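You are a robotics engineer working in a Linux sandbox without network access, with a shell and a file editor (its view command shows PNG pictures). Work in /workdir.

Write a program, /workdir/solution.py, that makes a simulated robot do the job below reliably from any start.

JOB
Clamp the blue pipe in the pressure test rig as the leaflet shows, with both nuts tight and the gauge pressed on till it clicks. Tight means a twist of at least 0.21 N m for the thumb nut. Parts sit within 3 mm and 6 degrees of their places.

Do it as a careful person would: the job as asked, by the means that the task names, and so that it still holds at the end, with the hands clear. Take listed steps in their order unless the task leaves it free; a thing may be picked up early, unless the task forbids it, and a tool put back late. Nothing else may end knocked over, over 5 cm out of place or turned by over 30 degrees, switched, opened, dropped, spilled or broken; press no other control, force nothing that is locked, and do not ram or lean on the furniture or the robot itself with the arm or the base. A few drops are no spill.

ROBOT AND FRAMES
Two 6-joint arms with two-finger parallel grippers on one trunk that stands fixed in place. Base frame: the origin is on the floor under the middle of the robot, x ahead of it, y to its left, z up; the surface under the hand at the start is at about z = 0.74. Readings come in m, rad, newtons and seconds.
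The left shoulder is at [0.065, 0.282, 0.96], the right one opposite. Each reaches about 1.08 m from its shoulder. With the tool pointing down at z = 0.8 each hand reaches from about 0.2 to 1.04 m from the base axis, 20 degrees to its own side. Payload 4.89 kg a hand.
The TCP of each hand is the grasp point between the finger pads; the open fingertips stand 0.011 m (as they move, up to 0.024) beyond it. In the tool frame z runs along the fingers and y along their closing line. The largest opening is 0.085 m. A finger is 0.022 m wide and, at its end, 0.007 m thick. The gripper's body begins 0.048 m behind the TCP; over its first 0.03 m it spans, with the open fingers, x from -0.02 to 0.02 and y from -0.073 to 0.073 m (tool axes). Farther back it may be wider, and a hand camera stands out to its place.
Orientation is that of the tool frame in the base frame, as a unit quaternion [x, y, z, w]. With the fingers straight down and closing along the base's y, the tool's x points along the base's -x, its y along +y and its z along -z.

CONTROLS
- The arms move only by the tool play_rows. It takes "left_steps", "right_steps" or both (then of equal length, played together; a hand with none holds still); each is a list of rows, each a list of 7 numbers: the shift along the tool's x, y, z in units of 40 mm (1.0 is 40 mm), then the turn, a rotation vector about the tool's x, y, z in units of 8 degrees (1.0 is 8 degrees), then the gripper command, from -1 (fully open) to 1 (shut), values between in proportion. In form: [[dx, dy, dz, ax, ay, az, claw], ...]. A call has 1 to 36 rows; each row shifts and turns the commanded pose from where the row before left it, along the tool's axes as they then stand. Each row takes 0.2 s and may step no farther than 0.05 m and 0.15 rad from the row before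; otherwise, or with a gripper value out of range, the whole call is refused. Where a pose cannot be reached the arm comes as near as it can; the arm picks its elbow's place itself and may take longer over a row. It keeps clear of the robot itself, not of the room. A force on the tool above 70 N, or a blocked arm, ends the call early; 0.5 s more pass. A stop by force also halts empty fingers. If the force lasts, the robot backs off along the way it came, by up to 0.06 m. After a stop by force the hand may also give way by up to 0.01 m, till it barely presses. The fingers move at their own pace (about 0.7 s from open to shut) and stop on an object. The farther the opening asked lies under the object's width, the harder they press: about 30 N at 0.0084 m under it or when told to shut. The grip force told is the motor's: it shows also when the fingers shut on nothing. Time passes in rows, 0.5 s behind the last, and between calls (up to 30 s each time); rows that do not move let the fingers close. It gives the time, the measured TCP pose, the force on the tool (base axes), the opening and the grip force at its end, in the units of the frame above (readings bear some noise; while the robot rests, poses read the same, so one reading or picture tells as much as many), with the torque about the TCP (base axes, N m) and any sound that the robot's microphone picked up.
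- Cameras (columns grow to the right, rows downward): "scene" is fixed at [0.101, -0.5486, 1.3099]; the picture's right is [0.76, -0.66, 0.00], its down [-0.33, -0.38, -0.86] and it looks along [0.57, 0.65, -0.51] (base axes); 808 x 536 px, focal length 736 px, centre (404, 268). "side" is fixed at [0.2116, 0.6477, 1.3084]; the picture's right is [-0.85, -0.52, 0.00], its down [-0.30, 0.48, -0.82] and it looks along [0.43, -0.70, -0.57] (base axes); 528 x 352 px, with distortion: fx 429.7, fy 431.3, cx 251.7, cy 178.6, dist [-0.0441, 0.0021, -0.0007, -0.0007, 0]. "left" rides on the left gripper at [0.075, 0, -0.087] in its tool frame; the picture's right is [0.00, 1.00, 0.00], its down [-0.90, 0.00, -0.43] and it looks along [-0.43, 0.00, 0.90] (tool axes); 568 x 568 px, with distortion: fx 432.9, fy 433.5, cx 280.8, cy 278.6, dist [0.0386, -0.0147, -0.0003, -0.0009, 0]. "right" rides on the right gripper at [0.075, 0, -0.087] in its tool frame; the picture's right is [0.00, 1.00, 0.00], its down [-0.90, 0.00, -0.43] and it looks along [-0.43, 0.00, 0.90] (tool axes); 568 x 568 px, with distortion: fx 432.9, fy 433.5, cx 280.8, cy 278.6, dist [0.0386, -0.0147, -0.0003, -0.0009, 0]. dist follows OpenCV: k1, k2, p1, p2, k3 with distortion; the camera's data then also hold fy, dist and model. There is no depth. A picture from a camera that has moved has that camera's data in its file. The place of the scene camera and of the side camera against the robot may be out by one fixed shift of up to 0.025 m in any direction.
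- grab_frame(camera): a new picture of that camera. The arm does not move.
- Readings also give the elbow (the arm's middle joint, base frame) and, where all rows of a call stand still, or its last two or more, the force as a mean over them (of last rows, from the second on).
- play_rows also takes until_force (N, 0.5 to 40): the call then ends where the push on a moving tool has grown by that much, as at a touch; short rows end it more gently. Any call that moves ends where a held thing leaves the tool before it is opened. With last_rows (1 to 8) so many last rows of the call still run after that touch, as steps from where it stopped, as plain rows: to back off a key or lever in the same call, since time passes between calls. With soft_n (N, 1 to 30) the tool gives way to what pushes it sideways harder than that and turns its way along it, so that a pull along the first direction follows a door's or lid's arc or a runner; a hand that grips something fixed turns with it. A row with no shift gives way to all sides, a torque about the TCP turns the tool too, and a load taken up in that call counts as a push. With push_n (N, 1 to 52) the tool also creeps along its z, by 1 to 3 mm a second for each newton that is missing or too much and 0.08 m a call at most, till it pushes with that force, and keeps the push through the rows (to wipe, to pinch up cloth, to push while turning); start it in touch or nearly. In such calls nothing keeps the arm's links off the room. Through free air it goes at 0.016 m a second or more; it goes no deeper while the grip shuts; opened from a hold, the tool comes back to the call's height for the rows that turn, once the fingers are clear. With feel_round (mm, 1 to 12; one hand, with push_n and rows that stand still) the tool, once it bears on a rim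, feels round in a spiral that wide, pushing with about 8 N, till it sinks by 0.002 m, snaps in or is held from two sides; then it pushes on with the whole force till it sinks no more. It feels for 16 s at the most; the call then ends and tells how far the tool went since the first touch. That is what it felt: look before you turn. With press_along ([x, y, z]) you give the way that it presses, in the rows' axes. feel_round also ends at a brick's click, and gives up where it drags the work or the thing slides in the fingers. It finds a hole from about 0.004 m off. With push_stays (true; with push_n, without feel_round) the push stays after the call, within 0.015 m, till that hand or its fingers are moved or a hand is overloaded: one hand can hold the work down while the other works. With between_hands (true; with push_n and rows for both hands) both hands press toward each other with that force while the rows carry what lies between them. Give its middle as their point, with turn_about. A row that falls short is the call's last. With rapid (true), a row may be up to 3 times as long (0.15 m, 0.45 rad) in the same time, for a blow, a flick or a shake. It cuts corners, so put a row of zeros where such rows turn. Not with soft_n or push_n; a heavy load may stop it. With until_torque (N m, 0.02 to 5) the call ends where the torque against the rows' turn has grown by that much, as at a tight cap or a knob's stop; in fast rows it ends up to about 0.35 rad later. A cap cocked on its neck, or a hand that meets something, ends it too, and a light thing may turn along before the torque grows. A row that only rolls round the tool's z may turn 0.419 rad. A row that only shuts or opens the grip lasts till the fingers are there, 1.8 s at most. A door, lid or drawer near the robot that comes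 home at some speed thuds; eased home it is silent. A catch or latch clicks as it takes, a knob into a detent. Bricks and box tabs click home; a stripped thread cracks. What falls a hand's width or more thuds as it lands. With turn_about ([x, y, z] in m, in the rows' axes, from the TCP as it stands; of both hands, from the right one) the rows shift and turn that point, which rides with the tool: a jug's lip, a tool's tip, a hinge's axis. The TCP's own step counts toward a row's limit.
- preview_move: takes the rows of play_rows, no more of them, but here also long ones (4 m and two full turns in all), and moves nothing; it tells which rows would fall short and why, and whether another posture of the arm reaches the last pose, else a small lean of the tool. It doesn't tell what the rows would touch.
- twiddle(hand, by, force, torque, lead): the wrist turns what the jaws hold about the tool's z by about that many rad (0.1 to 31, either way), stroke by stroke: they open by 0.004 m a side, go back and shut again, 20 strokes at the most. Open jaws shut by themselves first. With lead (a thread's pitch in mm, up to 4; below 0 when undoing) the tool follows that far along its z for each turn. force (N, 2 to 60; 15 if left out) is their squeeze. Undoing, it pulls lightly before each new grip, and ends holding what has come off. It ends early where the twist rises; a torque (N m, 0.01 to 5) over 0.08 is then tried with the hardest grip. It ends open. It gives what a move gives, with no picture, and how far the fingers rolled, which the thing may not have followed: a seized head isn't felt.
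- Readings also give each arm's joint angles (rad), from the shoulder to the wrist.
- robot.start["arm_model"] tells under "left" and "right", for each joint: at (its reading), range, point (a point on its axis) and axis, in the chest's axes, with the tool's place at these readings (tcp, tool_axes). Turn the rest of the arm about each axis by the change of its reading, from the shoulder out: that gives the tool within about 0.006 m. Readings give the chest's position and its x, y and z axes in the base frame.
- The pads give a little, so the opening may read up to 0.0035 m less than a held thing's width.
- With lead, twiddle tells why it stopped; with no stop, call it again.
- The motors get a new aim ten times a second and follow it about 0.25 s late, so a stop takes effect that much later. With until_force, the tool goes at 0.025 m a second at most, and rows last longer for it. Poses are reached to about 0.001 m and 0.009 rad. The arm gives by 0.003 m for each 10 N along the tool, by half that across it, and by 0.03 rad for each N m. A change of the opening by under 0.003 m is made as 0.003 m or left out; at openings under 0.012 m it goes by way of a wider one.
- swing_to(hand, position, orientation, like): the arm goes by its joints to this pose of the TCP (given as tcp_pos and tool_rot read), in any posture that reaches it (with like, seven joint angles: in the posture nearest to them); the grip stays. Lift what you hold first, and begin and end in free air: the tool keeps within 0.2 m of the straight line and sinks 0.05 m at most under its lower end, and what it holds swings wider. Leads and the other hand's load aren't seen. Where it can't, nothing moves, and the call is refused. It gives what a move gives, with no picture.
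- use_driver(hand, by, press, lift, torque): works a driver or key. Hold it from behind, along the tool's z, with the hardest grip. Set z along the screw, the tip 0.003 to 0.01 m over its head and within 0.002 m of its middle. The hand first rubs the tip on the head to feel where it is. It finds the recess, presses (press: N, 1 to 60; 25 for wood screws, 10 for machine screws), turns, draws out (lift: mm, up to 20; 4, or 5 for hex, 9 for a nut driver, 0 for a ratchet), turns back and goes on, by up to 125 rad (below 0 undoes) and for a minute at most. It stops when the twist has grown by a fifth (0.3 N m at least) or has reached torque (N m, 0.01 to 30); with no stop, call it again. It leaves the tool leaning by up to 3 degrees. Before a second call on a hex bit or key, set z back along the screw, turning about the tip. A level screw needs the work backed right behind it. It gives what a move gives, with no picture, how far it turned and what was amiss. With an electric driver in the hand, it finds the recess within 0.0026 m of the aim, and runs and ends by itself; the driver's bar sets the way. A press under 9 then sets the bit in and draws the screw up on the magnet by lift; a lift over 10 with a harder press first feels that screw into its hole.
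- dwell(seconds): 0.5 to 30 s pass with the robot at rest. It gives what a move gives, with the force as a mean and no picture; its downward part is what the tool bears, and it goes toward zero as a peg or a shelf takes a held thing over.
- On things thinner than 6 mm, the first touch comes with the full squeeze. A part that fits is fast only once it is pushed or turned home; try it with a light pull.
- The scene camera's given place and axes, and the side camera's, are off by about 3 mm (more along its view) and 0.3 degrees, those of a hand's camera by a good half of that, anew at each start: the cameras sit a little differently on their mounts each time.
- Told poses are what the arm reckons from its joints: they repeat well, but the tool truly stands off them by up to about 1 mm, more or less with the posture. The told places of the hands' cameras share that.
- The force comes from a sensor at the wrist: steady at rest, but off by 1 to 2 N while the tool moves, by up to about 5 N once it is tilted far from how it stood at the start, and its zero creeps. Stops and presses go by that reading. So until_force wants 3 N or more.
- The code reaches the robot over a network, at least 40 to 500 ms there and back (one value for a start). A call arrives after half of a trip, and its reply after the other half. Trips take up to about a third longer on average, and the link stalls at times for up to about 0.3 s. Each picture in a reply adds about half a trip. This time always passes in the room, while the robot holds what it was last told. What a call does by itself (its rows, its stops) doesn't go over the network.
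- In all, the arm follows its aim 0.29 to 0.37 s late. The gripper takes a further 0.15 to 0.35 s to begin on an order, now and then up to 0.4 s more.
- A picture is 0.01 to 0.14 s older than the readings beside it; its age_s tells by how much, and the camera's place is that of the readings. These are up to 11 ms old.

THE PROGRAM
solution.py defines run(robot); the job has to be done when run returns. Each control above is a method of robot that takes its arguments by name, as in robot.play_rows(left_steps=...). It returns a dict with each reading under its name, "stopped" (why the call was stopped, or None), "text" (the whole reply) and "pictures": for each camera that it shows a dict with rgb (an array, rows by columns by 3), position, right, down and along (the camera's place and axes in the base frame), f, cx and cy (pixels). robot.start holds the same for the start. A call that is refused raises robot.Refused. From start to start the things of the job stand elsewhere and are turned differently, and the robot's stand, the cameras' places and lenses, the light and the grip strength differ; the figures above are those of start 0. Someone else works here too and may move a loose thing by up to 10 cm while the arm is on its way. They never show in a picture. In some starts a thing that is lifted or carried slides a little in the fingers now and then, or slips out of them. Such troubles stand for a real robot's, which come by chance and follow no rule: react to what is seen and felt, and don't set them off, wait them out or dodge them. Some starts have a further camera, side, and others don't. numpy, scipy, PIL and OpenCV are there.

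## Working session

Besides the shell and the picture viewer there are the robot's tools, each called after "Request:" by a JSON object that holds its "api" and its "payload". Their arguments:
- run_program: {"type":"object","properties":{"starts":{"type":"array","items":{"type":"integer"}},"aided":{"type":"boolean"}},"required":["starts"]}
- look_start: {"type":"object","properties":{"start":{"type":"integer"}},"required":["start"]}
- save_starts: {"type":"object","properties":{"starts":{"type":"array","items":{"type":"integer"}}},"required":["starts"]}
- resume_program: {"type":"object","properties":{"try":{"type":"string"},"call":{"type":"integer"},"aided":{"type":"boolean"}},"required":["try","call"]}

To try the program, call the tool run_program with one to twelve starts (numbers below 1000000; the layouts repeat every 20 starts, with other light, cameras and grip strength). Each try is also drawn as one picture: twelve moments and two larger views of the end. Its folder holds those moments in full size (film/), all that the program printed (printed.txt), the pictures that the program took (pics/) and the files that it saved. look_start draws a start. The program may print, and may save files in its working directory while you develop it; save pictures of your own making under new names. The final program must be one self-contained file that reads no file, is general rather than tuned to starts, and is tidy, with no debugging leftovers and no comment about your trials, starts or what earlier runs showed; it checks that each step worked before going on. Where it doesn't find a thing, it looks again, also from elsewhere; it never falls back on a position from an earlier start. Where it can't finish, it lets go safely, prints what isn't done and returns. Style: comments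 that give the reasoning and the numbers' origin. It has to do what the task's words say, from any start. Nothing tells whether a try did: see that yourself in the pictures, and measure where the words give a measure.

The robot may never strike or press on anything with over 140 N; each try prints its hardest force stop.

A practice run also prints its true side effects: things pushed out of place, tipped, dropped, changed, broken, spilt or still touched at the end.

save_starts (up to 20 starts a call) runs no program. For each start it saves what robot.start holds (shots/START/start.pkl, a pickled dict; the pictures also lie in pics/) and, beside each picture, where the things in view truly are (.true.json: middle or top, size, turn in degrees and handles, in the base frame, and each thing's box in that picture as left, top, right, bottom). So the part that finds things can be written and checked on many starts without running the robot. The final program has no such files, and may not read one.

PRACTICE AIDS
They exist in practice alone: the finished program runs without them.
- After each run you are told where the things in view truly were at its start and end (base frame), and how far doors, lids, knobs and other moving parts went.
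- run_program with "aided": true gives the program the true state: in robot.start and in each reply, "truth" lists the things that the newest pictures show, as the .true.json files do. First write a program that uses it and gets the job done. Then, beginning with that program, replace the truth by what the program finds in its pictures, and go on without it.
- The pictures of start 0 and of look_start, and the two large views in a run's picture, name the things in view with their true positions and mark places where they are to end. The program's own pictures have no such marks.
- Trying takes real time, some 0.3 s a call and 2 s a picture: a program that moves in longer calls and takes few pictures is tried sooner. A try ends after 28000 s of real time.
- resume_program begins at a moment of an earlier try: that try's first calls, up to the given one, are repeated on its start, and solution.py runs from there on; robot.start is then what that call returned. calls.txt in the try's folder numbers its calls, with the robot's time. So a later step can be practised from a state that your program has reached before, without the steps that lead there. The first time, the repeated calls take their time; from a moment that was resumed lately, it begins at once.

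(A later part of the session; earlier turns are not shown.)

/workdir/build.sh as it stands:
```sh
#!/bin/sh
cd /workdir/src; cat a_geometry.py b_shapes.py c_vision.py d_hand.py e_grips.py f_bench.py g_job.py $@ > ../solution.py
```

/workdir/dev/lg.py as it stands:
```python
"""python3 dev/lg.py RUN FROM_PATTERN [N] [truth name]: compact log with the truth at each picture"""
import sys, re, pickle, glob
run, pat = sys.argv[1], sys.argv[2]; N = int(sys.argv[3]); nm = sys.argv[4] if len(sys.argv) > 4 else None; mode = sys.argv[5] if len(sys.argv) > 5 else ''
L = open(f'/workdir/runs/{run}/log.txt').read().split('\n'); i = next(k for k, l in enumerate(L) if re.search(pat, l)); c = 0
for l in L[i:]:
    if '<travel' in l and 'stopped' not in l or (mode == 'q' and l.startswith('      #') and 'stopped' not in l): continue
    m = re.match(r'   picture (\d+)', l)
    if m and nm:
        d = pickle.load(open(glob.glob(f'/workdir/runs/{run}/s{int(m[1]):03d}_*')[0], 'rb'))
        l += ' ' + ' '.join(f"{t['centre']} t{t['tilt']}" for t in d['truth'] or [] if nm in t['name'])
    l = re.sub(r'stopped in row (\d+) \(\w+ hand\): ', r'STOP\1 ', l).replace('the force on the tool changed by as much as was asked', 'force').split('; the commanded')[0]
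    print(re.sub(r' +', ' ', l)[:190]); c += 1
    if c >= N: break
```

Request:
{"api": "resume_program", "payload": {"try": "046_start72", "call": 412, "aided": true}}

```text
start 72: the program ran to its end; ended at 1198 s after 154 calls; force stops 0; side effects: none; picture: runs/048_start72/film.png
truly, at the start (base frame, m): pipe test base middle [0.658, -0.011, 0.83], turned -82.0 degrees; seal ring middle [0.533, 0.02, 0.745], turned -139.0 degrees; water pipe middle [0.709, 0.127, 0.795], turned -17.0 degrees; end plug middle [0.761, -0.059, 0.766], turned 5.0 degrees; clamp bar middle [0.534, -0.267, 0.746], turned 143.0 degrees; thumb nut middle [0.827, -0.385, 0.747], turned -102.0 degrees; thumb nut middle [0.728, -0.283, 0.747], turned -90.0 degrees; pressure gauge middle [0.646, -0.183, 0.765], turned -111.0 degrees; gauge holder middle [0.71, -0.36, 0.751], turned -90.0 degrees; leaflet middle [0.928, 0.03, 0.873], turned -91.0 degrees
truly, at the end (base frame, m): pipe test base middle [0.658, -0.011, 0.83], turned -82.0 degrees; seal ring middle [0.658, -0.01, 0.763], turned -67.0 degrees; water pipe middle [0.658, -0.011, 0.823], turned -35.0 degrees; end plug middle [0.658, -0.011, 0.89], turned 5.0 degrees; clamp bar middle [0.659, -0.011, 0.894], turned -82.0 degrees; thumb nut middle [0.651, 0.036, 0.907], turned -90.0 degrees; thumb nut middle [0.665, -0.057, 0.907], turned -158.0 degrees; pressure gauge middle [0.658, -0.011, 0.925], turned 74.0 degrees
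PLAN gauge right direct put thing tilt 145 hand [ 0.6141 -0.1037  0.7755] yaw 38 tilt 30.0 pitch -30 opening 0.070 room 0.009 bonus 0.007
PLAN gauge right direct put thing tilt 180 hand [ 0.4315 -0.0636  0.765 ] yaw 26 tilt 36.0 pitch -36 opening 0.070 room 0.159 bonus 0.004
  SLID gauge [-2.6  0.  -5.4] -0.0
PLAN gauge left direct put thing tilt 89 hand [ 0.4179 -0.0223  0.7721] yaw -60 tilt 36.0 pitch -36 opening 0.070 room 0.146 bonus 0.012
The pipe is clamped, both nuts are tight and the gauge has clicked on.
turns cpu 19
```

```bash
cd /workdir; ./build.sh z_debug.py
```

```text
(no output)
```

Request:
{"api": "run_program", "payload": {"starts": [81,82,83,84,85,86,87,89,90,91,92,95], "aided": true}}

```text
start 81: the program ran to its end; ended at 946 s after 372 calls; force stops 0; side effects: none; picture: runs/049_start81/film.png
truly, at the start (base frame, m): pipe test base middle [0.667, 0.104, 0.83], turned -163.0 degrees; seal ring middle [0.918, 0.225, 0.745], turned -131.0 degrees; water pipe middle [0.646, -0.111, 0.795], turned -4.0 degrees; end plug middle [0.856, 0.027, 0.766], turned 98.0 degrees; clamp bar middle [0.767, -0.1, 0.746], turned 103.0 degrees; thumb nut middle [0.839, -0.154, 0.747], turned 160.0 degrees; thumb nut middle [0.909, -0.069, 0.747], turned -72.0 degrees; pressure gauge middle [0.718, -0.236, 0.765], turned -157.0 degrees; gauge holder middle [0.86, -0.36, 0.751], turned -90.0 degrees
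truly, at the end (base frame, m): pipe test base middle [0.667, 0.104, 0.83], turned -163.0 degrees; seal ring middle [0.667, 0.104, 0.763], turned -113.0 degrees; water pipe middle [0.666, 0.105, 0.823], turned 13.0 degrees; end plug middle [0.666, 0.104, 0.89], turned 98.0 degrees; clamp bar middle [0.666, 0.104, 0.894], turned 17.0 degrees; thumb nut middle [0.622, 0.09, 0.907], turned 171.0 degrees; thumb nut middle [0.712, 0.118, 0.907], turned -87.0 degrees; pressure gauge middle [0.666, 0.104, 0.925], turned -121.0 degrees
PLAN nut 2 right direct put thing tilt 0 hand [ 0.9038 -0.071   0.7693] yaw 21 tilt 15.0 pitch -15 opening 0.048 room 0.059 bonus 0.004
The pipe is clamped, both nuts are tight and the gauge has clicked on.
turns 1:34.0 2:38.5! 1:1.4! 1:1.4! 2:0.0! 1:0.0! 2:0.0! cpu 23

start 82: the program ran to its end; ended at 1018 s after 383 calls; force stops 0; side effects: none; picture: runs/049_start82/film.png
truly, at the start (base frame, m): pipe test base middle [0.356, -0.051, 0.83], turned -111.0 degrees; seal ring middle [0.459, 0.385, 0.745], turned -108.0 degrees; water pipe middle [0.525, 0.291, 0.795], turned 38.0 degrees; end plug middle [0.585, 0.094, 0.766], turned -134.0 degrees; clamp bar middle [0.695, -0.11, 0.746], turned 110.0 degrees; thumb nut middle [0.586, 0.166, 0.747], turned -106.0 degrees; thumb nut middle [0.588, -0.279, 0.747], turned 28.0 degrees; pressure gauge middle [0.555, -0.029, 0.765], turned 82.0 degrees; gauge holder middle [0.61, -0.21, 0.751], turned -90.0 degrees; leaflet middle [0.835, 0.196, 0.873], turned -86.0 degrees
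truly, at the end (base frame, m): pipe test base middle [0.355, -0.051, 0.83], turned -111.0 degrees; seal ring middle [0.355, -0.051, 0.763], turned 165.0 degrees; water pipe middle [0.356, -0.051, 0.823], turned -21.0 degrees; end plug middle [0.357, -0.051, 0.89], turned -162.0 degrees; clamp bar middle [0.356, -0.051, 0.894], turned -111.0 degrees; thumb nut middle [0.372, -0.007, 0.907], turned -127.0 degrees; thumb nut middle [0.339, -0.095, 0.907], turned -29.0 degrees; pressure gauge middle [0.357, -0.051, 0.925], turned 78.0 degrees
The ring fell out of the fingers.
Trying again: the ring has slipped.
  LOWER nut left 2.6
The pipe is clamped, both nuts are tight and the gauge has clicked on.
turns 1:34.0 2:38.5! 1:2.1! 1:1.8! 2:0.0! 1:0.0! 2:0.8! cpu 34

start 83: the program ran to its end; ended at 1176 s after 382 calls; force stops 0; side effects: none; picture: runs/049_start83/film.png
truly, at the start (base frame, m): pipe test base middle [0.627, -0.067, 0.83], turned -155.0 degrees; seal ring middle [0.714, 0.206, 0.745], turned -12.0 degrees; water pipe middle [0.514, 0.137, 0.795], turned 59.0 degrees; end plug middle [0.712, 0.356, 0.766], turned 28.0 degrees; clamp bar middle [0.419, -0.077, 0.746], turned 56.0 degrees; thumb nut middle [0.731, -0.268, 0.747], turned -147.0 degrees; thumb nut middle [0.617, -0.375, 0.747], turned 110.0 degrees; pressure gauge middle [0.637, -0.189, 0.765], turned 1.0 degrees; gauge holder middle [0.66, -0.31, 0.751], turned -90.0 degrees; leaflet middle [0.876, 0.052, 0.873], turned -94.0 degrees
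truly, at the end (base frame, m): pipe test base middle [0.627, -0.067, 0.83], turned -156.0 degrees; seal ring middle [0.627, -0.067, 0.763], turned 25.0 degrees; water pipe middle [0.627, -0.067, 0.823], turned 63.0 degrees; end plug middle [0.627, -0.067, 0.89], turned -14.0 degrees; clamp bar middle [0.627, -0.067, 0.894], turned -156.0 degrees; thumb nut middle [0.585, -0.087, 0.907], turned -146.0 degrees; thumb nut middle [0.67, -0.048, 0.907], turned 70.0 degrees; pressure gauge middle [0.627, -0.067, 0.925], turned 24.0 degrees; gauge holder middle [0.66, -0.31, 0.751], turned -90.0 degrees
The pipe is clamped, both nuts are tight and the gauge has clicked on.
turns 1:34.0 2:38.0! 1:1.7! 1:1.0! 2:2.6! 1:0.3! 2:6.0 1:1.0! 2:3.7! 1:0.0! 2:0.5! cpu 22

start 84: the program ran to its end; ended at 906 s after 346 calls; force stops 0; side effects: none; picture: runs/049_start84/film.png
truly, at the start (base frame, m): pipe test base middle [0.631, 0.023, 0.83], turned 103.0 degrees; seal ring middle [0.661, 0.34, 0.745], turned -122.0 degrees; water pipe middle [0.605, 0.226, 0.795], turned 76.0 degrees; end plug middle [0.427, 0.235, 0.766], turned -83.0 degrees; clamp bar middle [0.52, -0.321, 0.746], turned 139.0 degrees; thumb nut middle [0.545, -0.097, 0.747], turned 66.0 degrees; thumb nut middle [0.764, -0.408, 0.747], turned -67.0 degrees; pressure gauge middle [0.668, -0.179, 0.765], turned -18.0 degrees; gauge holder middle [0.66, -0.31, 0.751], turned -90.0 degrees; leaflet middle [0.891, 0.012, 0.873], turned -90.0 degrees; pellet jar middle [0.95, 0.4, 0.787], turned -89.0 degrees; retain box middle [0.93, 0.56, 0.777], turned -96.0 degrees
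truly, at the end (base frame, m): pipe test base middle [0.631, 0.023, 0.83], turned 103.0 degrees; seal ring middle [0.63, 0.023, 0.763], turned 154.0 degrees; water pipe middle [0.631, 0.023, 0.823], turned 33.0 degrees; end plug middle [0.631, 0.024, 0.89], turned -89.0 degrees; clamp bar middle [0.631, 0.023, 0.894], turned -77.0 degrees; thumb nut middle [0.62, 0.069, 0.907], turned 28.0 degrees; thumb nut middle [0.641, -0.022, 0.907], turned -30.0 degrees; pressure gauge middle [0.631, 0.024, 0.925], turned -4.0 degrees; gauge holder middle [0.66, -0.31, 0.751], turned -90.0 degrees
The pipe is clamped, both nuts are tight and the gauge has clicked on.
turns 1:34.0 2:38.0! 1:1.8! 1:2.6! 2:0.3! 1:0.2! 2:0.3! cpu 21

start 85: the program ran to its end; ended at 903 s after 356 calls; force stops 0; side effects: none; picture: runs/049_start85/film.png
truly, at the start (base frame, m): pipe test base middle [0.488, 0.1, 0.83], turned -76.0 degrees; seal ring middle [0.456, 0.297, 0.745], turned 6.0 degrees; water pipe middle [0.657, 0.257, 0.795], turned 153.0 degrees; end plug middle [0.712, 0.415, 0.766], turned -78.0 degrees; clamp bar middle [0.467, -0.033, 0.746], turned -10.0 degrees; thumb nut middle [0.594, 0.0, 0.747], turned 60.0 degrees; thumb nut middle [0.674, 0.016, 0.747], turned -171.0 degrees; pressure gauge middle [0.498, -0.187, 0.765], turned 145.0 degrees; pellet jar middle [0.9, 0.45, 0.787], turned -89.0 degrees; gauge holder middle [0.61, -0.26, 0.751], turned -90.0 degrees; retain box middle [0.88, 0.61, 0.777], turned -96.0 degrees; leaflet middle [0.841, 0.054, 0.873], turned -94.0 degrees
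truly, at the end (base frame, m): pipe test base middle [0.488, 0.1, 0.83], turned -76.0 degrees; seal ring middle [0.489, 0.101, 0.763], turned -63.0 degrees; water pipe middle [0.489, 0.1, 0.823], turned 120.0 degrees; end plug middle [0.489, 0.1, 0.89], turned -99.0 degrees; clamp bar middle [0.488, 0.101, 0.894], turned -76.0 degrees; thumb nut middle [0.5, 0.054, 0.907], turned 31.0 degrees; thumb nut middle [0.477, 0.146, 0.907], turned 129.0 degrees; pressure gauge middle [0.489, 0.1, 0.925], turned 169.0 degrees
The plug fell out of the fingers.
Trying again: the plug has slipped.
The pipe is clamped, both nuts are tight and the gauge has clicked on.
turns 1:34.0 2:38.5! 1:2.1! 1:2.7! 2:0.3! 1:0.3! 2:0.3! cpu 23

start 86: the program ran to its end; ended at 1161 s after 459 calls; force stops 0; side effects: none; picture: runs/049_start86/film.png
truly, at the start (base frame, m): pipe test base middle [0.492, -0.36, 0.83], turned 104.0 degrees; seal ring middle [0.609, 0.182, 0.745], turned 48.0 degrees; water pipe middle [0.585, 0.075, 0.795], turned -95.0 degrees; end plug middle [0.712, 0.098, 0.766], turned 87.0 degrees; clamp bar middle [0.689, -0.195, 0.746], turned -91.0 degrees; thumb nut middle [0.741, -0.093, 0.747], turned 172.0 degrees; thumb nut middle [0.772, -0.159, 0.747], turned -93.0 degrees; pressure gauge middle [0.571, -0.18, 0.765], turned -111.0 degrees; gauge holder middle [0.71, -0.36, 0.751], turned -90.0 degrees
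truly, at the end (base frame, m): pipe test base middle [0.492, -0.36, 0.83], turned 104.0 degrees; seal ring middle [0.493, -0.36, 0.763], turned -61.0 degrees; water pipe middle [0.492, -0.36, 0.823], turned -150.0 degrees; end plug middle [0.493, -0.36, 0.89], turned 51.0 degrees; clamp bar middle [0.493, -0.36, 0.894], turned 104.0 degrees; thumb nut middle [0.503, -0.406, 0.907], turned 90.0 degrees; thumb nut middle [0.481, -0.314, 0.907], turned -117.0 degrees; pressure gauge middle [0.493, -0.36, 0.925], turned -136.0 degrees
The pipe is clamped, both nuts are tight and the gauge has clicked on.
turns 1:34.0 2:38.4! 1:2.1! 1:2.6! 2:0.0! 1:0.1! 2:0.0! cpu 50

start 87: the program ran to its end; ended at 957 s after 357 calls; force stops 0; side effects: none; picture: runs/049_start87/film.png
truly, at the start (base frame, m): pipe test base middle [0.401, 0.049, 0.83], turned -164.0 degrees; seal ring middle [0.524, 0.269, 0.745], turned -50.0 degrees; water pipe middle [0.614, 0.201, 0.795], turned -74.0 degrees; end plug middle [0.569, 0.018, 0.766], turned 112.0 degrees; clamp bar middle [0.549, -0.134, 0.746], turned -63.0 degrees; thumb nut middle [0.523, 0.168, 0.747], turned 16.0 degrees; thumb nut middle [0.6, 0.126, 0.747], turned 62.0 degrees; pressure gauge middle [0.354, -0.071, 0.765], turned 124.0 degrees; gauge holder middle [0.61, -0.26, 0.751], turned -90.0 degrees; leaflet middle [0.849, -0.013, 0.873], turned -87.0 degrees
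truly, at the end (base frame, m): pipe test base middle [0.401, 0.05, 0.83], turned -164.0 degrees; seal ring middle [0.401, 0.049, 0.763], turned -54.0 degrees; water pipe middle [0.402, 0.05, 0.823], turned -90.0 degrees; end plug middle [0.402, 0.049, 0.89], turned 105.0 degrees; clamp bar middle [0.401, 0.05, 0.894], turned 16.0 degrees; thumb nut middle [0.446, 0.063, 0.907], turned -50.0 degrees; thumb nut middle [0.356, 0.037, 0.907], turned -13.0 degrees; pressure gauge middle [0.402, 0.049, 0.925], turned 142.0 degrees
The nut 1 fell out of the fingers.
Trying again: the nut has slipped.
The pipe is clamped, both nuts are tight and the gauge has clicked on.
turns 1:34.0 2:38.4! 1:1.3! 1:1.7! 2:0.0! 1:0.0! 2:0.3! cpu 22

start 89: the program ran to its end; ended at 989 s after 395 calls; force stops 0; side effects: none; picture: runs/049_start89/film.png
truly, at the start (base frame, m): pipe test base middle [0.461, -0.138, 0.83], turned 125.0 degrees; seal ring middle [0.523, 0.07, 0.745], turned -95.0 degrees; water pipe middle [0.662, 0.199, 0.795], turned -121.0 degrees; end plug middle [0.609, -0.057, 0.766], turned -23.0 degrees; clamp bar middle [0.595, -0.24, 0.746], turned -82.0 degrees; thumb nut middle [0.44, -0.379, 0.747], turned -179.0 degrees; thumb nut middle [0.58, -0.126, 0.747], turned 179.0 degrees; pressure gauge middle [0.71, -0.451, 0.765], turned 63.0 degrees; gauge holder middle [0.61, -0.41, 0.751], turned -90.0 degrees; leaflet middle [0.834, -0.124, 0.873], turned -82.0 degrees
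truly, at the end (base frame, m): pipe test base middle [0.46, -0.138, 0.83], turned 124.0 degrees; seal ring middle [0.46, -0.138, 0.763], turned 177.0 degrees; water pipe middle [0.46, -0.138, 0.823], turned -164.0 degrees; end plug middle [0.46, -0.137, 0.89], turned -29.0 degrees; clamp bar middle [0.46, -0.139, 0.894], turned -56.0 degrees; thumb nut middle [0.487, -0.177, 0.907], turned -169.0 degrees; thumb nut middle [0.434, -0.1, 0.907], turned 177.0 degrees; pressure gauge middle [0.46, -0.137, 0.925], turned 91.0 degrees; gauge holder middle [0.61, -0.41, 0.751], turned -90.0 degrees
The plug fell out of the fingers.
Trying again: the plug has slipped.
  LOWER bar left 12.1
The gauge fell out of the fingers.
Trying again: the gauge has slipped.
The pipe is clamped, both nuts are tight and the gauge has clicked on.
turns 1:34.0 2:38.3! 1:1.8! 1:2.6! 2:6.0 1:0.3! 2:0.0! cpu 24

start 90: the program ran to its end; ended at 915 s after 342 calls; force stops 0; side effects: none; picture: runs/049_start90/film.png
truly, at the start (base frame, m): pipe test base middle [0.512, 0.074, 0.83], turned 163.0 degrees; seal ring middle [0.461, 0.183, 0.745], turned 82.0 degrees; water pipe middle [0.311, 0.071, 0.795], turned 36.0 degrees; end plug middle [0.597, 0.323, 0.766], turned 36.0 degrees; clamp bar middle [0.572, -0.113, 0.746], turned -125.0 degrees; thumb nut middle [0.463, -0.226, 0.747], turned 79.0 degrees; thumb nut middle [0.471, -0.368, 0.747], turned 121.0 degrees; pressure gauge middle [0.421, -0.074, 0.765], turned -121.0 degrees; gauge holder middle [0.61, -0.31, 0.751], turned -90.0 degrees; leaflet middle [0.843, 0.029, 0.873], turned -88.0 degrees
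truly, at the end (base frame, m): pipe test base middle [0.512, 0.074, 0.83], turned 163.0 degrees; seal ring middle [0.513, 0.073, 0.763], turned 29.0 degrees; water pipe middle [0.512, 0.074, 0.823], turned 19.0 degrees; end plug middle [0.512, 0.074, 0.89], turned 4.0 degrees; clamp bar middle [0.511, 0.073, 0.894], turned -17.0 degrees; thumb nut middle [0.557, 0.06, 0.907], turned 96.0 degrees; thumb nut middle [0.467, 0.088, 0.907], turned 119.0 degrees; pressure gauge middle [0.512, 0.074, 0.925], turned -117.0 degrees; gauge holder middle [0.61, -0.31, 0.751], turned -90.0 degrees
The pipe is clamped, both nuts are tight and the gauge has clicked on.
turns 1:34.0 2:38.4! 1:1.8! 1:2.7! 2:3.1! 1:0.2! 2:0.0! cpu 21

start 91: the program ran to its end; ended at 904 s after 329 calls; force stops 0; side effects: none; picture: runs/049_start91/film.png
truly, at the start (base frame, m): pipe test base middle [0.465, -0.028, 0.83], turned 55.0 degrees; seal ring middle [0.652, -0.073, 0.745], turned -136.0 degrees; water pipe middle [0.742, 0.256, 0.795], turned -110.0 degrees; end plug middle [0.563, 0.126, 0.766], turned 42.0 degrees; clamp bar middle [0.397, -0.212, 0.746], turned 105.0 degrees; thumb nut middle [0.494, -0.254, 0.747], turned -40.0 degrees; thumb nut middle [0.727, -0.018, 0.747], turned 25.0 degrees; pressure gauge middle [0.609, -0.243, 0.765], turned 113.0 degrees; gauge holder middle [0.66, -0.36, 0.751], turned -90.0 degrees; leaflet middle [0.896, -0.006, 0.873], turned -89.0 degrees; pellet jar middle [0.95, 0.35, 0.787], turned -89.0 degrees
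truly, at the end (base frame, m): pipe test base middle [0.465, -0.028, 0.83], turned 55.0 degrees; seal ring middle [0.465, -0.028, 0.763], turned -92.0 degrees; water pipe middle [0.465, -0.027, 0.823], turned -89.0 degrees; end plug middle [0.466, -0.027, 0.89], turned 18.0 degrees; clamp bar middle [0.465, -0.027, 0.894], turned -125.0 degrees; thumb nut middle [0.438, -0.066, 0.907], turned -17.0 degrees; thumb nut middle [0.492, 0.011, 0.907], turned -4.0 degrees; pressure gauge middle [0.466, -0.027, 0.925], turned 136.0 degrees; gauge holder middle [0.66, -0.36, 0.751], turned -90.0 degrees
  SLID ring [ 1.2 -0.6 -0.8] -0.0
  LOWER bar left 12.1
The pipe is clamped, both nuts are tight and the gauge has clicked on.
turns 1:34.0 2:38.3! 1:2.6! 1:0.7! 2:0.1! cpu 22

start 92: the program ran to its end; ended at 995 s after 367 calls; force stops 0; side effects: none; picture: runs/049_start92/film.png
truly, at the start (base frame, m): pipe test base middle [0.658, -0.011, 0.83], turned -82.0 degrees; seal ring middle [0.533, 0.02, 0.745], turned -139.0 degrees; water pipe middle [0.709, 0.127, 0.795], turned -17.0 degrees; end plug middle [0.761, -0.059, 0.766], turned 5.0 degrees; clamp bar middle [0.534, -0.267, 0.746], turned 143.0 degrees; thumb nut middle [0.827, -0.385, 0.747], turned -102.0 degrees; thumb nut middle [0.728, -0.283, 0.747], turned -90.0 degrees; pressure gauge middle [0.646, -0.183, 0.765], turned -111.0 degrees; gauge holder middle [0.71, -0.36, 0.751], turned -90.0 degrees; leaflet middle [0.928, 0.03, 0.873], turned -91.0 degrees
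truly, at the end (base frame, m): pipe test base middle [0.658, -0.011, 0.83], turned -82.0 degrees; seal ring middle [0.658, -0.01, 0.763], turned -67.0 degrees; water pipe middle [0.659, -0.01, 0.823], turned -24.0 degrees; end plug middle [0.658, -0.011, 0.89], turned 2.0 degrees; clamp bar middle [0.659, -0.011, 0.894], turned -82.0 degrees; thumb nut middle [0.652, 0.036, 0.907], turned -83.0 degrees; thumb nut middle [0.665, -0.057, 0.907], turned -141.0 degrees; pressure gauge middle [0.658, -0.011, 0.925], turned -92.0 degrees
Trying again: the plug is not where it was.
  LOWER bar left 11.7
The pipe is clamped, both nuts are tight and the gauge has clicked on.
turns 1:34.0 2:38.0! 1:1.8! 1:1.2! 2:3.6! 1:0.5! 2:1.0! cpu 24

start 95: the program ran to its end; ended at 928 s after 322 calls; force stops 0; side effects: none; picture: runs/049_start95/film.png
truly, at the start (base frame, m): pipe test base middle [0.466, -0.119, 0.83], turned 155.0 degrees; seal ring middle [0.7, 0.152, 0.745], turned 117.0 degrees; water pipe middle [0.602, 0.093, 0.795], turned 7.0 degrees; end plug middle [0.642, -0.034, 0.766], turned 166.0 degrees; clamp bar middle [0.514, -0.296, 0.746], turned 45.0 degrees; thumb nut middle [0.751, -0.307, 0.747], turned -52.0 degrees; thumb nut middle [0.682, -0.178, 0.747], turned -90.0 degrees; pressure gauge middle [0.489, -0.439, 0.765], turned 112.0 degrees; gauge holder middle [0.66, -0.36, 0.751], turned -90.0 degrees; leaflet middle [0.897, -0.04, 0.873], turned -86.0 degrees
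truly, at the end (base frame, m): pipe test base middle [0.466, -0.119, 0.83], turned 155.0 degrees; seal ring middle [0.466, -0.119, 0.763], turned 112.0 degrees; water pipe middle [0.466, -0.119, 0.823], turned -36.0 degrees; end plug middle [0.466, -0.119, 0.89], turned 150.0 degrees; clamp bar middle [0.466, -0.119, 0.894], turned -25.0 degrees; thumb nut middle [0.424, -0.099, 0.907], turned -72.0 degrees; thumb nut middle [0.509, -0.139, 0.907], turned -69.0 degrees; pressure gauge middle [0.466, -0.119, 0.925], turned 156.0 degrees; gauge holder middle [0.66, -0.36, 0.751], turned -90.0 degrees
The pipe is clamped, both nuts are tight and the gauge has clicked on.
turns 1:34.0 2:38.3! 1:1.8! 1:0.9! 2:0.3! cpu 21
```

```bash
cd /workdir; grep -E "FIND|CONFIRM.*False|CAUGHT" runs/049_start86/log.txt | cut -c1-120 | head -50; echo; python3 dev/lg.py 049_start91 'SIGHT bar' 24 bar | cut -c1-170
```

```text
  FIND base q 0.72 [ 0.4925 -0.3615  0.74  ] yaw -76 tilt 0.0 1s 7
  FIND leaflet q 0.65 [ 0.8759 -0.19    0.7839] yaw 2 tilt 60.0 1s 7
  FIND bar q 0.88 [ 0.6876 -0.1965  0.74  ] yaw 89 tilt 0.0 0s 1
  FIND pipe q 0.72 [0.5869 0.0785 0.74  ] yaw 97 tilt 0.0 0s 3
  FIND gauge q 0.75 [ 0.5704 -0.1818  0.74  ] yaw 58 tilt 0.0 3s 38
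  FIND holder q 0.80 [ 0.7096 -0.3615  0.74  ] yaw -74 tilt 0.0 1s 9
  FIND ring q 0.72 [0.6123 0.1844 0.74  ] yaw 114 tilt 0.0 1s 10
  FIND plug q 0.40 [0.7148 0.1012 0.74  ] yaw -40 tilt 0.0 2s 13
  FIND nut q 0.74 [ 0.77   -0.1603  0.74  ] yaw -27 tilt 0.0 1s 9
  FIND nut q 0.49 [ 0.7388 -0.095   0.74  ] yaw -134 tilt 0.0 0s 7
  FIND ring q 0.38 [0.6124 0.1842 0.74  ] yaw -146 tilt 0.0 1s 4
  FIND ring q 0.86 [0.6126 0.1843 0.74  ] yaw -1 tilt 0.0 0s 2
  FIND ring q 0.04 [1.0333 0.3188 0.74  ] yaw 151 tilt 0.0 1s 3
  FIND ring q 0.80 [0.6114 0.1831 0.74  ] yaw 1 tilt 0.0 1s 3
  FIND ring q 0.53 [ 0.3542 -0.177   0.7675] yaw -27 tilt 89.4 2s 9
  FIND ring q 0.79 [ 0.5561 -0.208   0.7651] yaw 119 tilt 68.4 2s 7
  FIND ring q 0.53 [0.7163 0.0998 0.74  ] yaw 17 tilt 0.0 1s 3
  FIND ring q 0.52 [0.6144 0.1781 0.74  ] yaw -132 tilt 0.0 2s 9
  FIND ring q 0.41 [0.7133 0.0991 0.74  ] yaw -43 tilt 0.0 0s 1
  FIND ring q 0.34 [0.8852 0.5421 0.7673] yaw 129 tilt 85.3 0s 1
  FIND ring q 0.53 [0.8488 0.3066 0.7671] yaw 12 tilt 86.0 2s 9
  FIND ring q 0.52 [1.0424 0.1763 0.7678] yaw 92 tilt 89.7 3s 10
  FIND ring q 0.55 [ 0.6055 -0.0709  0.7665] yaw -22 tilt 89.0 1s 7
  FIND ring q 0.54 [ 0.706  -0.2923  0.7664] yaw 51 tilt 86.4 1s 6
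  FIND ring q 0.29 [0.711  0.0997 0.74  ] yaw 3 tilt 0.0 1s 5
  FIND ring q 0.01 [ 1.0341 -0.2949  0.74  ] yaw 63 tilt 0.0 0s 1
  FIND ring q 0.09 [1.0298 0.3852 0.74  ] yaw -41 tilt 0.0 0s 1
  FIND ring q 0.06 [ 1.0318 -0.3081  0.74  ] yaw 137 tilt 0.0 0s 1
  FIND ring q 0.00 None 0s 0
  FIND ring q 0.03 [ 0.7723 -0.6263  0.74  ] yaw 159 tilt 0.0 0s 2
  FIND ring q 0.00 None 0s 0
  FIND ring q 0.00 None 0s 0
  FIND ring q 0.00 None 0s 0
  CONFIRM plug False q 0.33 [0.7114 0.101  0.74  ] yaw -34 tilt 0.0 [0. 0. 0.]
  FIND plug q 0.30 [0.7149 0.0999 0.74  ] yaw 173 tilt 0.0 4s 7
  FIND plug q 0.42 [0.7163 0.1024 0.74  ] yaw -70 tilt 0.0 0s 1
  FIND plug q 0.65 [0.7145 0.1011 0.74  ] yaw -21 tilt 0.0 0s 1
  FIND plug q 0.00 None 0s 0
  FIND plug q 0.65 [0.7129 0.0978 0.74  ] yaw 27 tilt 0.0 0s 1
  FIND plug q 0.07 [0.5389 0.6937 0.74  ] yaw 117 tilt 0.0 0s 1
  FIND plug q 0.00 None 0s 0
  FIND plug q 0.00 [0.8928 0.4299 0.74  ] yaw -92 tilt 0.0 0s 1
  FIND plug q 0.01 [ 0.5511 -0.1816  0.74  ] yaw -121 tilt 0.0 0s 1
  FIND plug q 0.00 None 0s 0
  FIND plug q 0.00 None 0s 0
  FIND plug q 0.00 None 0s 0
  FIND plug q 0.00 None 0s 0

 SIGHT bar q 0.84 [-0.1 1. 0. ] [ 0.4649 -0.0268 0.888 ] yaw 55 tilt 0.0
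 #141 251.5 l move<go<put_on [ 0.4649 -0.0264 0.9708] yaw 55 tilt 0.3 F [-0.1, 0.2, -1.6] Tz 0.0 w 0.0359 36.2
 picture 43 check_load-put_on [0.465, -0.027, 0.951] t1
 HELD bar q 0.92 was 0.91 [ 1.1 -0. -1.2] 0.0
 #143 253.3 l move<go<settle [ 0.4651 -0.0265 0.9555] yaw 55 tilt 0.1 F [0.2, -0.3, -1.1] Tz 0.02 w 0.0359 35.7
 #144 254.4 l move<go<settle [ 0.4649 -0.0266 0.9527] yaw 55 tilt 0.1 F [0.2, -0.3, -0.9] Tz 0.02 w 0.0359 36.1
 #145 255.5 l move<go<settle [ 0.4659 -0.0259 0.9512] yaw 55 tilt 0.1 F [-0.1, -0.5, -1.0] Tz 0.01 w 0.0359 35.7
 #146 257.0 l force<lower<put_on [ 0.4659 -0.0259 0.9511] yaw 55 tilt 0.1 F [-0.1, -0.6, -1.1] Tz 0.01 w 0.0359 36.2
 #147 260.9 l move<lower<put_on [ 0.4656 -0.0266 0.9262] yaw 55 tilt 0.2 F [-0.3, -1.3, 0.8] Tz 0.02 w 0.0359 35.7 STOP16 force
 #148 262.4 l force<lower<put_on [ 0.4656 -0.0265 0.9263] yaw 55 tilt 0.0 F [0.3, -0.3, 0.2] Tz -0.01 w 0.0359 35.4
 #149 263.6 l move<lower<put_on [ 0.4656 -0.0265 0.9263] yaw 55 tilt 0.1 F [-2.0, -2.5, 0.4] Tz 0.01 w 0.0359 35.6
 #150 265.3 l move<lower<put_on [ 0.4657 -0.0266 0.9262] yaw 55 tilt 0.1 F [-0.4, -0.8, 1.1] Tz 0.03 w 0.0359 36.0 STOP5 force
 LOWER bar left 12.1
 picture 44 check_load-put_on [0.466, -0.027, 0.906] t0
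 HELD bar q 0.90 was 0.89 [ 1.1 -0. -0.8] 0.0
 #152 271.1 l move<put_on<handle [ 0.4652 -0.0266 0.9141] yaw 55 tilt 0.3 F [-0.4, -0.4, 1.1] Tz 0.01 w 0.0359 36.0 the left tool went since the first touch: [-0.0002, 0.
 #153 272.6 l force<lower<put_on [ 0.4653 -0.0266 0.9142] yaw 54 tilt 0.3 F [-0.6, -0.2, 0.6] Tz 0.0 w 0.0359 35.3
 #154 274.2 l move<lower<put_on [ 0.4653 -0.0267 0.9141] yaw 54 tilt 0.3 F [-0.7, -0.1, 1.6] Tz 0.01 w 0.0359 35.9 STOP4 force
 LOWER bar left 0.0
 #155 275.8 l grip<release<put_on [ 0.4653 -0.0267 0.9142] yaw 54 tilt 0.3 F [-0.3, -0.2, 0.4] Tz 0.0 w 0.0495 0.1
 #158 282.1 l grip<look_down<locate [ 0.4657 -0.0266 0.9796] yaw -35 tilt 0.2 F [-0.1, 0.0, -0.4] Tz -0.01 w 0.085 0.0
 picture 45 look_down-locate [0.465, -0.027, 0.894] t0
 CONFIRM bar True q 0.91 [ 0.4646 -0.0269 0.888 ] yaw 54 tilt 0.0 [-0.3 -0. 0. ]
 picture 46 look_down-locate [0.465, -0.027, 0.894] t0
```

```bash
cd /workdir && ls && wc -l src/*.py && cat build.sh && cat src/f_bench.py
```

```text
build.sh
dev
old
pics
runs
shots
solution.py
src
src_backup_035
start0
tmp
   88 src/a_geometry.py
  167 src/b_shapes.py
  377 src/c_vision.py
  207 src/d_hand.py
  115 src/e_grips.py
  171 src/f_bench.py
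  404 src/g_job.py
   86 src/z_debug.py
   24 src/z_drop.py
   11 src/z_exp.py
    2 src/z_late.py
    4 src/z_ringonly.py
   15 src/z_state.py
   18 src/z_torque.py
 1689 total
#!/bin/sh
cd /workdir/src; cat a_geometry.py b_shapes.py c_vision.py d_hand.py e_grips.py f_bench.py g_job.py $@ > ../solution.py


RIG_TOP = TABLE + 0.18  # the rods' ends
# Big, boldly coloured things are looked for first, so that their patches can't pass for smaller ones.
NAMES = ["base", "leaflet", "bar", "pipe", "gauge", "holder", "ring", "plug", "nut 1", "nut 2"]
# From 0.36 m up a picture covers about 0.35 by 0.55 m; these places cover all that the hands reach.
LOOKOUTS = [(x, y) for x in (0.32, 0.55, 0.76) for y in (-0.56, -0.2, 0.2, 0.56)]
# Qualities of a match. A thing in plain view has 0.6 or more, a wrong shape stays under the first,
# and under the last there is nothing of the kind.
SURE, LIKELY, FAINT = 0.4, 0.35, 0.25


def kind_of(name):
    return name.split()[0]


class Bench:
    """What stands on the table, as the hand cameras have seen it, and how the hands get about over it."""

    def __init__(self, robot):
        self.hands = [Hand(robot, "left"), Hand(robot, "right")]
        self.active = None
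        self.things = {}  # on their own, in the base frame
        self.fitted = {}  # in the rig, in its frame

    def others(self, name=None):
        known = dict(self.things)
        if "base" in known:
            known.update({key: part.at(known["base"].frame @ part.frame) for key, part in self.fitted.items()})
        return [thing for key, thing in known.items() if key != name]

    def points(self, name=None):
        return skin_of(self.others(name))

    @property
    def back(self):
        """How far out a hand may go. The leaflet's stand keeps the middle of its face 0.155 m or more from the wall,
        and the camera sticks out from the hand by 0.1 m."""
        if "leaflet" not in self.things:
            return np.inf
        depths = self.things["leaflet"].skin[:, 0]
        return (depths.min() + depths.max()) / 2 + 0.045

    def travel(self, hand, goal):
        """Up, across and down, with the hand and its load 20 mm over the rig and over all else near the way."""
        ends = (hand.aim, goal)
        hang = max(end[2, 3] - hand.lowest(end, 0) for end in ends)
        if hand.load:
            hang = max(hang, *(end[2, 3] - hand.held(end).skin[:, 2].min() for end in ends))
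        points = self.points()
        near = cKDTree(np.linspace(hand.aim[:2, 3], goal[:2, 3], 20)).query(points[:, :2])[0] < 0.1
        height = points[near, 2].max(initial=RIG_TOP) + 0.02 + hang
        for stop in [at_height(end, max(height, end[2, 3])) for end in ends] + [goal]:
            stop = hand.within_reach(stop)
            if not np.allclose(stop, hand.aim, atol=0.005):
                # A slanted hand that turns swings its wrist outward, maybe farther than it is at either end.
                farthest = min(hand.path(stop, 0.04), key=hand.spare_reach)
                if hand.spare_reach(farthest) < 0.005:
                    hand.go(hand.within_reach(farthest, 0.04))
                hand.go(stop)
                hand.take_bearings()

    def park(self, hand):
        """Out to the hand's own side, high over the table and clear of the other arm's work."""
        self.travel(hand, pose((0.45, hand.sign * 0.52, 1.08)))

    def use(self, hand):
        """Give the table to one hand. At its first use it trues up its camera on the rig."""
        if hand is not self.active:
            self.park(self.hands[hand is self.hands[0]])
            self.active = hand
        base = self.things.get("base")
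        if base and not hand.calibrated and self.reach(hand, base.middle) > 0:
            # The camera's tilt is some 0.2 degrees off. Only the right one puts the rig in one place from three sides.
            views = [self.look_down(hand, base.middle, z, roll) for roll, z in [(-1.9, 1.0), (0, 0.97), (1.9, 1.0)]]
            mounting = freedom((0.05, 0.05, 0.05), (0.2, 0.2, 0.2))
            self.things["base"] = fit(base, views, self.others("base"), spans=(8, 4, 3, 3), mounting=mounting)
            hand.calibrated = True

    @staticmethod
    def reach(hand, at):
        """Reach to spare over a place at carrying height, on the hand's own side of the table."""
        return min(hand.spare_reach(pose((*at[:2], 1.04))) - 0.015, hand.sign * at[1] + 0.3)

    def hand_for(self, at):
        """The hand at work, unless it would have to stretch for this place and the other would not."""
        hand = max(self.hands, key=lambda hand: min(self.reach(hand, at), 0.08) + 0.03 * (hand is self.active))
        self.use(hand)
        return hand

    def look_down(self, hand, at, z=0.98, roll=0.0):
        """A picture from over a place, or from as near to that as the shoulders and the walls allow."""
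        self.travel(hand, hand.facing((np.clip(at[0], 0.3, self.back), np.clip(at[1], -0.6, 0.6), z), roll))
        if hand.opening < WIDEST:
            hand.grip(WIDEST)
        return hand.look()

    def survey(self):
        """Look over the table with both hands and find everything on it."""
        views = []
        for hand in self.hands:
            self.use(hand)
            for x, z in [(0.38, 1.1), (0.56, 1.1), (0.72, 1.06)]:
                views.append(self.look_down(hand, (x, hand.sign * 0.22), z))
            # The finger pads show where the camera sits on the hand; only the links over them are left out.
            view = hand.look()
            view.fingers = [Solid(ANY, 24, 60, (20, 30), (0, y)) for y in (-60, 60)]
            fit(Thing("pads", view.frame), [view], [], FIXED, (24, 12, 6, 3, 3), freedom((2, 2, 2)))
        for name in NAMES:
            thing, score = best_of(find(kind_of(name), views, self.others()))
            if score > SURE:
                self.things[name] = thing
        for name in NAMES:
            if name not in self.things:
                # The leaflet and the gauge's holder matter only as things to keep clear of.
                (self.locate if name in ("leaflet", "holder") else self.need)(name)

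    def need(self, name):
        """Find a thing that the job can't do without."""
        if not self.locate(name):
            raise GiveUp(f"the {name} is nowhere to be seen")

    def confirm(self, name, view):
        """Whether a picture shows the thing about where it is thought to be. Its pose is then brought up to date."""
        thing, others = self.things[name], self.others(name)
        level = is_level(thing)
        thing = fit(thing, [view], others, ON_TABLE if level else freedom((5, 5, 1), (3, 3, 3)), (12, 6, 3, 3))
        # A fallen thing turns its sides from the light, so less of it shows.
        if quality(thing, view, others) < (LIKELY if level else FAINT):
            return False
        self.things[name] = thing
        return True

    def locate(self, name):
        """Find a thing: where it was last, then ever farther afield. Each lead gets a close look from three sides."""
        def distance(a, b):
            return np.hypot(a[0] - b[0], a[1] - b[1])

        kind, last = kind_of(name), self.things.get(name)
        leads, followed, best = [last.middle] if last else [], [], (None, FAINT)
        lookouts = sorted(LOOKOUTS, key=partial(distance, last.middle if last else (0.6, 0)))
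        while (leads or lookouts) and best[1] <= SURE:
            close = bool(leads)
            at = leads.pop() if close else lookouts.pop(0)
            hand, views, seen = self.hand_for(at), [], None
            for roll in (0, 1.4, -1.4) if close else (0,):
                views.append(self.look_down(hand, at, 0.98 if close else 1.1, roll))
                if name in self.things and self.confirm(name, views[-1]):
                    # One picture can't tell a thing that has shifted from one that is higher, so two have to agree.
                    if seen and apart(seen.frame, self.things[name].frame) < 0.003:
                        return True
                    seen = self.things[name]
            self.things.pop(name, None)
            matches = [entry for entry in find(kind, views, self.others(), fallen=kind in PARTS)
                       if entry[0].middle[0] < self.back + 0.04]
            if close:
                if last and last.frame[2, 3] > TABLE + 0.015:
                    matches.append(caught(last, views, self.others()))
                # Only what lies right under the hand has been seen from all three sides.
                best = best_of([best] + [entry for entry in matches if distance(entry[0].middle, at) < 0.06])
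                followed.append(at)
            lead, score = best_of(entry for entry in matches
                                  if all(distance(entry[0].middle, other) > 0.03 for other in followed))
            if score > FAINT:
                leads.append(lead.middle)
        thing = best[0]
        if thing and name == "base" and last and thing.frame[:3, 0] @ last.frame[:3, 0] < 0:
            thing = thing.at(thing.frame @ pose(yaw=np.pi))  # it looks the same both ways, but its rods keep their nuts
        if thing:
            self.things[name] = thing
        return bool(thing)
```

```bash
cd /workdir && python3 dev/lg.py 049_start86 'FIND ring q 0.38' 70 ring q | cut -c1-220; cat dev/lg.py
```

```text
 FIND ring q 0.38 [0.6124 0.1842 0.74 ] yaw -146 tilt 0.0 1s 4
 picture 11 look_down-locate [0.609, 0.182, 0.745] t0
 FIND ring q 0.86 [0.6126 0.1843 0.74 ] yaw -1 tilt 0.0 0s 2
 picture 12 look_down-locate [0.609, 0.182, 0.745] t0
 FIND ring q 0.04 [1.0333 0.3188 0.74 ] yaw 151 tilt 0.0 1s 3
 picture 13 look_down-locate [0.609, 0.182, 0.745] t0
 FIND ring q 0.80 [0.6114 0.1831 0.74 ] yaw 1 tilt 0.0 1s 3
 picture 14 look_down-locate [0.609, 0.182, 0.745] t0
 picture 15 look_down-locate [0.609, 0.182, 0.745] t0
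 picture 16 look_down-locate [0.609, 0.182, 0.745] t0
 FIND ring q 0.53 [ 0.3542 -0.177 0.7675] yaw -27 tilt 89.4 2s 9
 picture 17 look_down-locate [0.609, 0.182, 0.745] t0
 picture 18 look_down-locate [0.609, 0.182, 0.745] t0
 picture 19 look_down-locate [0.609, 0.182, 0.745] t0
 FIND ring q 0.79 [ 0.5561 -0.208 0.7651] yaw 119 tilt 68.4 2s 7
 picture 20 look_down-use [0.609, 0.182, 0.745] t0
 picture 21 look_down-use [0.609, 0.182, 0.745] t0
 picture 22 look_down-use [0.609, 0.182, 0.745] t0
 picture 23 look_down-locate [0.609, 0.182, 0.745] t0
 picture 24 look_down-locate [0.609, 0.182, 0.745] t0
 picture 25 look_down-locate [0.609, 0.182, 0.745] t0
 FIND ring q 0.53 [0.7163 0.0998 0.74 ] yaw 17 tilt 0.0 1s 3
 picture 26 look_down-locate [0.609, 0.182, 0.745] t0
 picture 27 look_down-locate [0.609, 0.182, 0.745] t0
 picture 28 look_down-locate [0.609, 0.182, 0.745] t0
 FIND ring q 0.52 [0.6144 0.1781 0.74 ] yaw -132 tilt 0.0 2s 9
 picture 29 look_down-locate [0.609, 0.182, 0.745] t0
 picture 30 look_down-locate [0.609, 0.182, 0.745] t0
 picture 31 look_down-locate [0.609, 0.182, 0.745] t0
 FIND ring q 0.41 [0.7133 0.0991 0.74 ] yaw -43 tilt 0.0 0s 1
 picture 32 look_down-locate [0.609, 0.182, 0.745] t0
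 FIND ring q 0.34 [0.8852 0.5421 0.7673] yaw 129 tilt 85.3 0s 1
 picture 33 look_down-locate [0.609, 0.182, 0.745] t0
 picture 34 look_down-locate [0.609, 0.182, 0.745] t0
 picture 35 look_down-locate [0.609, 0.182, 0.745] t0
 FIND ring q 0.53 [0.8488 0.3066 0.7671] yaw 12 tilt 86.0 2s 9
 picture 36 look_down-locate [0.609, 0.182, 0.745] t0
 picture 37 look_down-locate [0.609, 0.182, 0.745] t0
 picture 38 look_down-locate [0.609, 0.182, 0.745] t0
 FIND ring q 0.52 [1.0424 0.1763 0.7678] yaw 92 tilt 89.7 3s 10
 picture 39 look_down-locate [0.609, 0.182, 0.745] t0
 picture 40 look_down-locate [0.609, 0.182, 0.745] t0
 picture 41 look_down-locate [0.609, 0.182, 0.745] t0
 FIND ring q 0.55 [ 0.6055 -0.0709 0.7665] yaw -22 tilt 89.0 1s 7
 picture 42 look_down-locate [0.609, 0.182, 0.745] t0
 picture 43 look_down-locate [0.609, 0.182, 0.745] t0
 picture 44 look_down-locate [0.609, 0.182, 0.745] t0
 FIND ring q 0.54 [ 0.706 -0.2923 0.7664] yaw 51 tilt 86.4 1s 6
 picture 45 look_down-locate [0.609, 0.182, 0.745] t0
 picture 46 look_down-locate [0.609, 0.182, 0.745] t0
 picture 47 look_down-locate [0.609, 0.182, 0.745] t0
 FIND ring q 0.29 [0.711 0.0997 0.74 ] yaw 3 tilt 0.0 1s 5
 picture 48 look_down-locate [0.609, 0.182, 0.745] t0
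 FIND ring q 0.01 [ 1.0341 -0.2949 0.74 ] yaw 63 tilt 0.0 0s 1
 picture 49 look_down-locate [0.609, 0.182, 0.745] t0
 FIND ring q 0.09 [1.0298 0.3852 0.74 ] yaw -41 tilt 0.0 0s 1
 picture 50 look_down-locate [0.609, 0.182, 0.745] t0
 FIND ring q 0.06 [ 1.0318 -0.3081 0.74 ] yaw 137 tilt 0.0 0s 1
 picture 51 look_down-locate [0.609, 0.182, 0.745] t0
 FIND ring q 0.00 None 0s 0
 picture 52 look_down-locate [0.609, 0.182, 0.745] t0
 FIND ring q 0.03 [ 0.7723 -0.6263 0.74 ] yaw 159 tilt 0.0 0s 2
 picture 53 look_down-locate [0.609, 0.182, 0.745] t0
 FIND ring q 0.00 None 0s 0
 picture 54 look_down-locate [0.609, 0.182, 0.745] t0
 FIND ring q 0.00 None 0s 0
 picture 55 look_down-locate [0.609, 0.182, 0.745] t0
 FIND ring q 0.00 None 0s 0
PLAN ring right direct fit thing tilt 0 hand [0.6003 0.2023 0.7684] yaw 34 tilt 0.0 pitch -0 opening 0.022 room 0.042 bonus 0.016
 picture 56 check-pick [0.609, 0.182, 0.745] t0
"""python3 dev/lg.py RUN FROM_PATTERN [N] [truth name]: compact log with the truth at each picture"""
import sys, re, pickle, glob
run, pat = sys.argv[1], sys.argv[2]; N = int(sys.argv[3]); nm = sys.argv[4] if len(sys.argv) > 4 else None; mode = sys.argv[5] if len(sys.argv) > 5 else ''
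L = open(f'/workdir/runs/{run}/log.txt').read().split('\n'); i = next(k for k, l in enumerate(L) if re.search(pat, l)); c = 0
for l in L[i:]:
    if '<travel' in l and 'stopped' not in l or (mode == 'q' and l.startswith('      #') and 'stopped' not in l): continue
    m = re.match(r'   picture (\d+)', l)
    if m and nm:
        d = pickle.load(open(glob.glob(f'/workdir/runs/{run}/s{int(m[1]):03d}_*')[0], 'rb'))
        l += ' ' + ' '.join(f"{t['centre']} t{t['tilt']}" for t in d['truth'] or [] if nm in t['name'])
    l = re.sub(r'stopped in row (\d+) \(\w+ hand\): ', r'STOP\1 ', l).replace('the force on the tool changed by as much as was asked', 'force').split('; the commanded')[0]
    print(re.sub(r' +', ' ', l)[:190]); c += 1
    if c >= N: break
```

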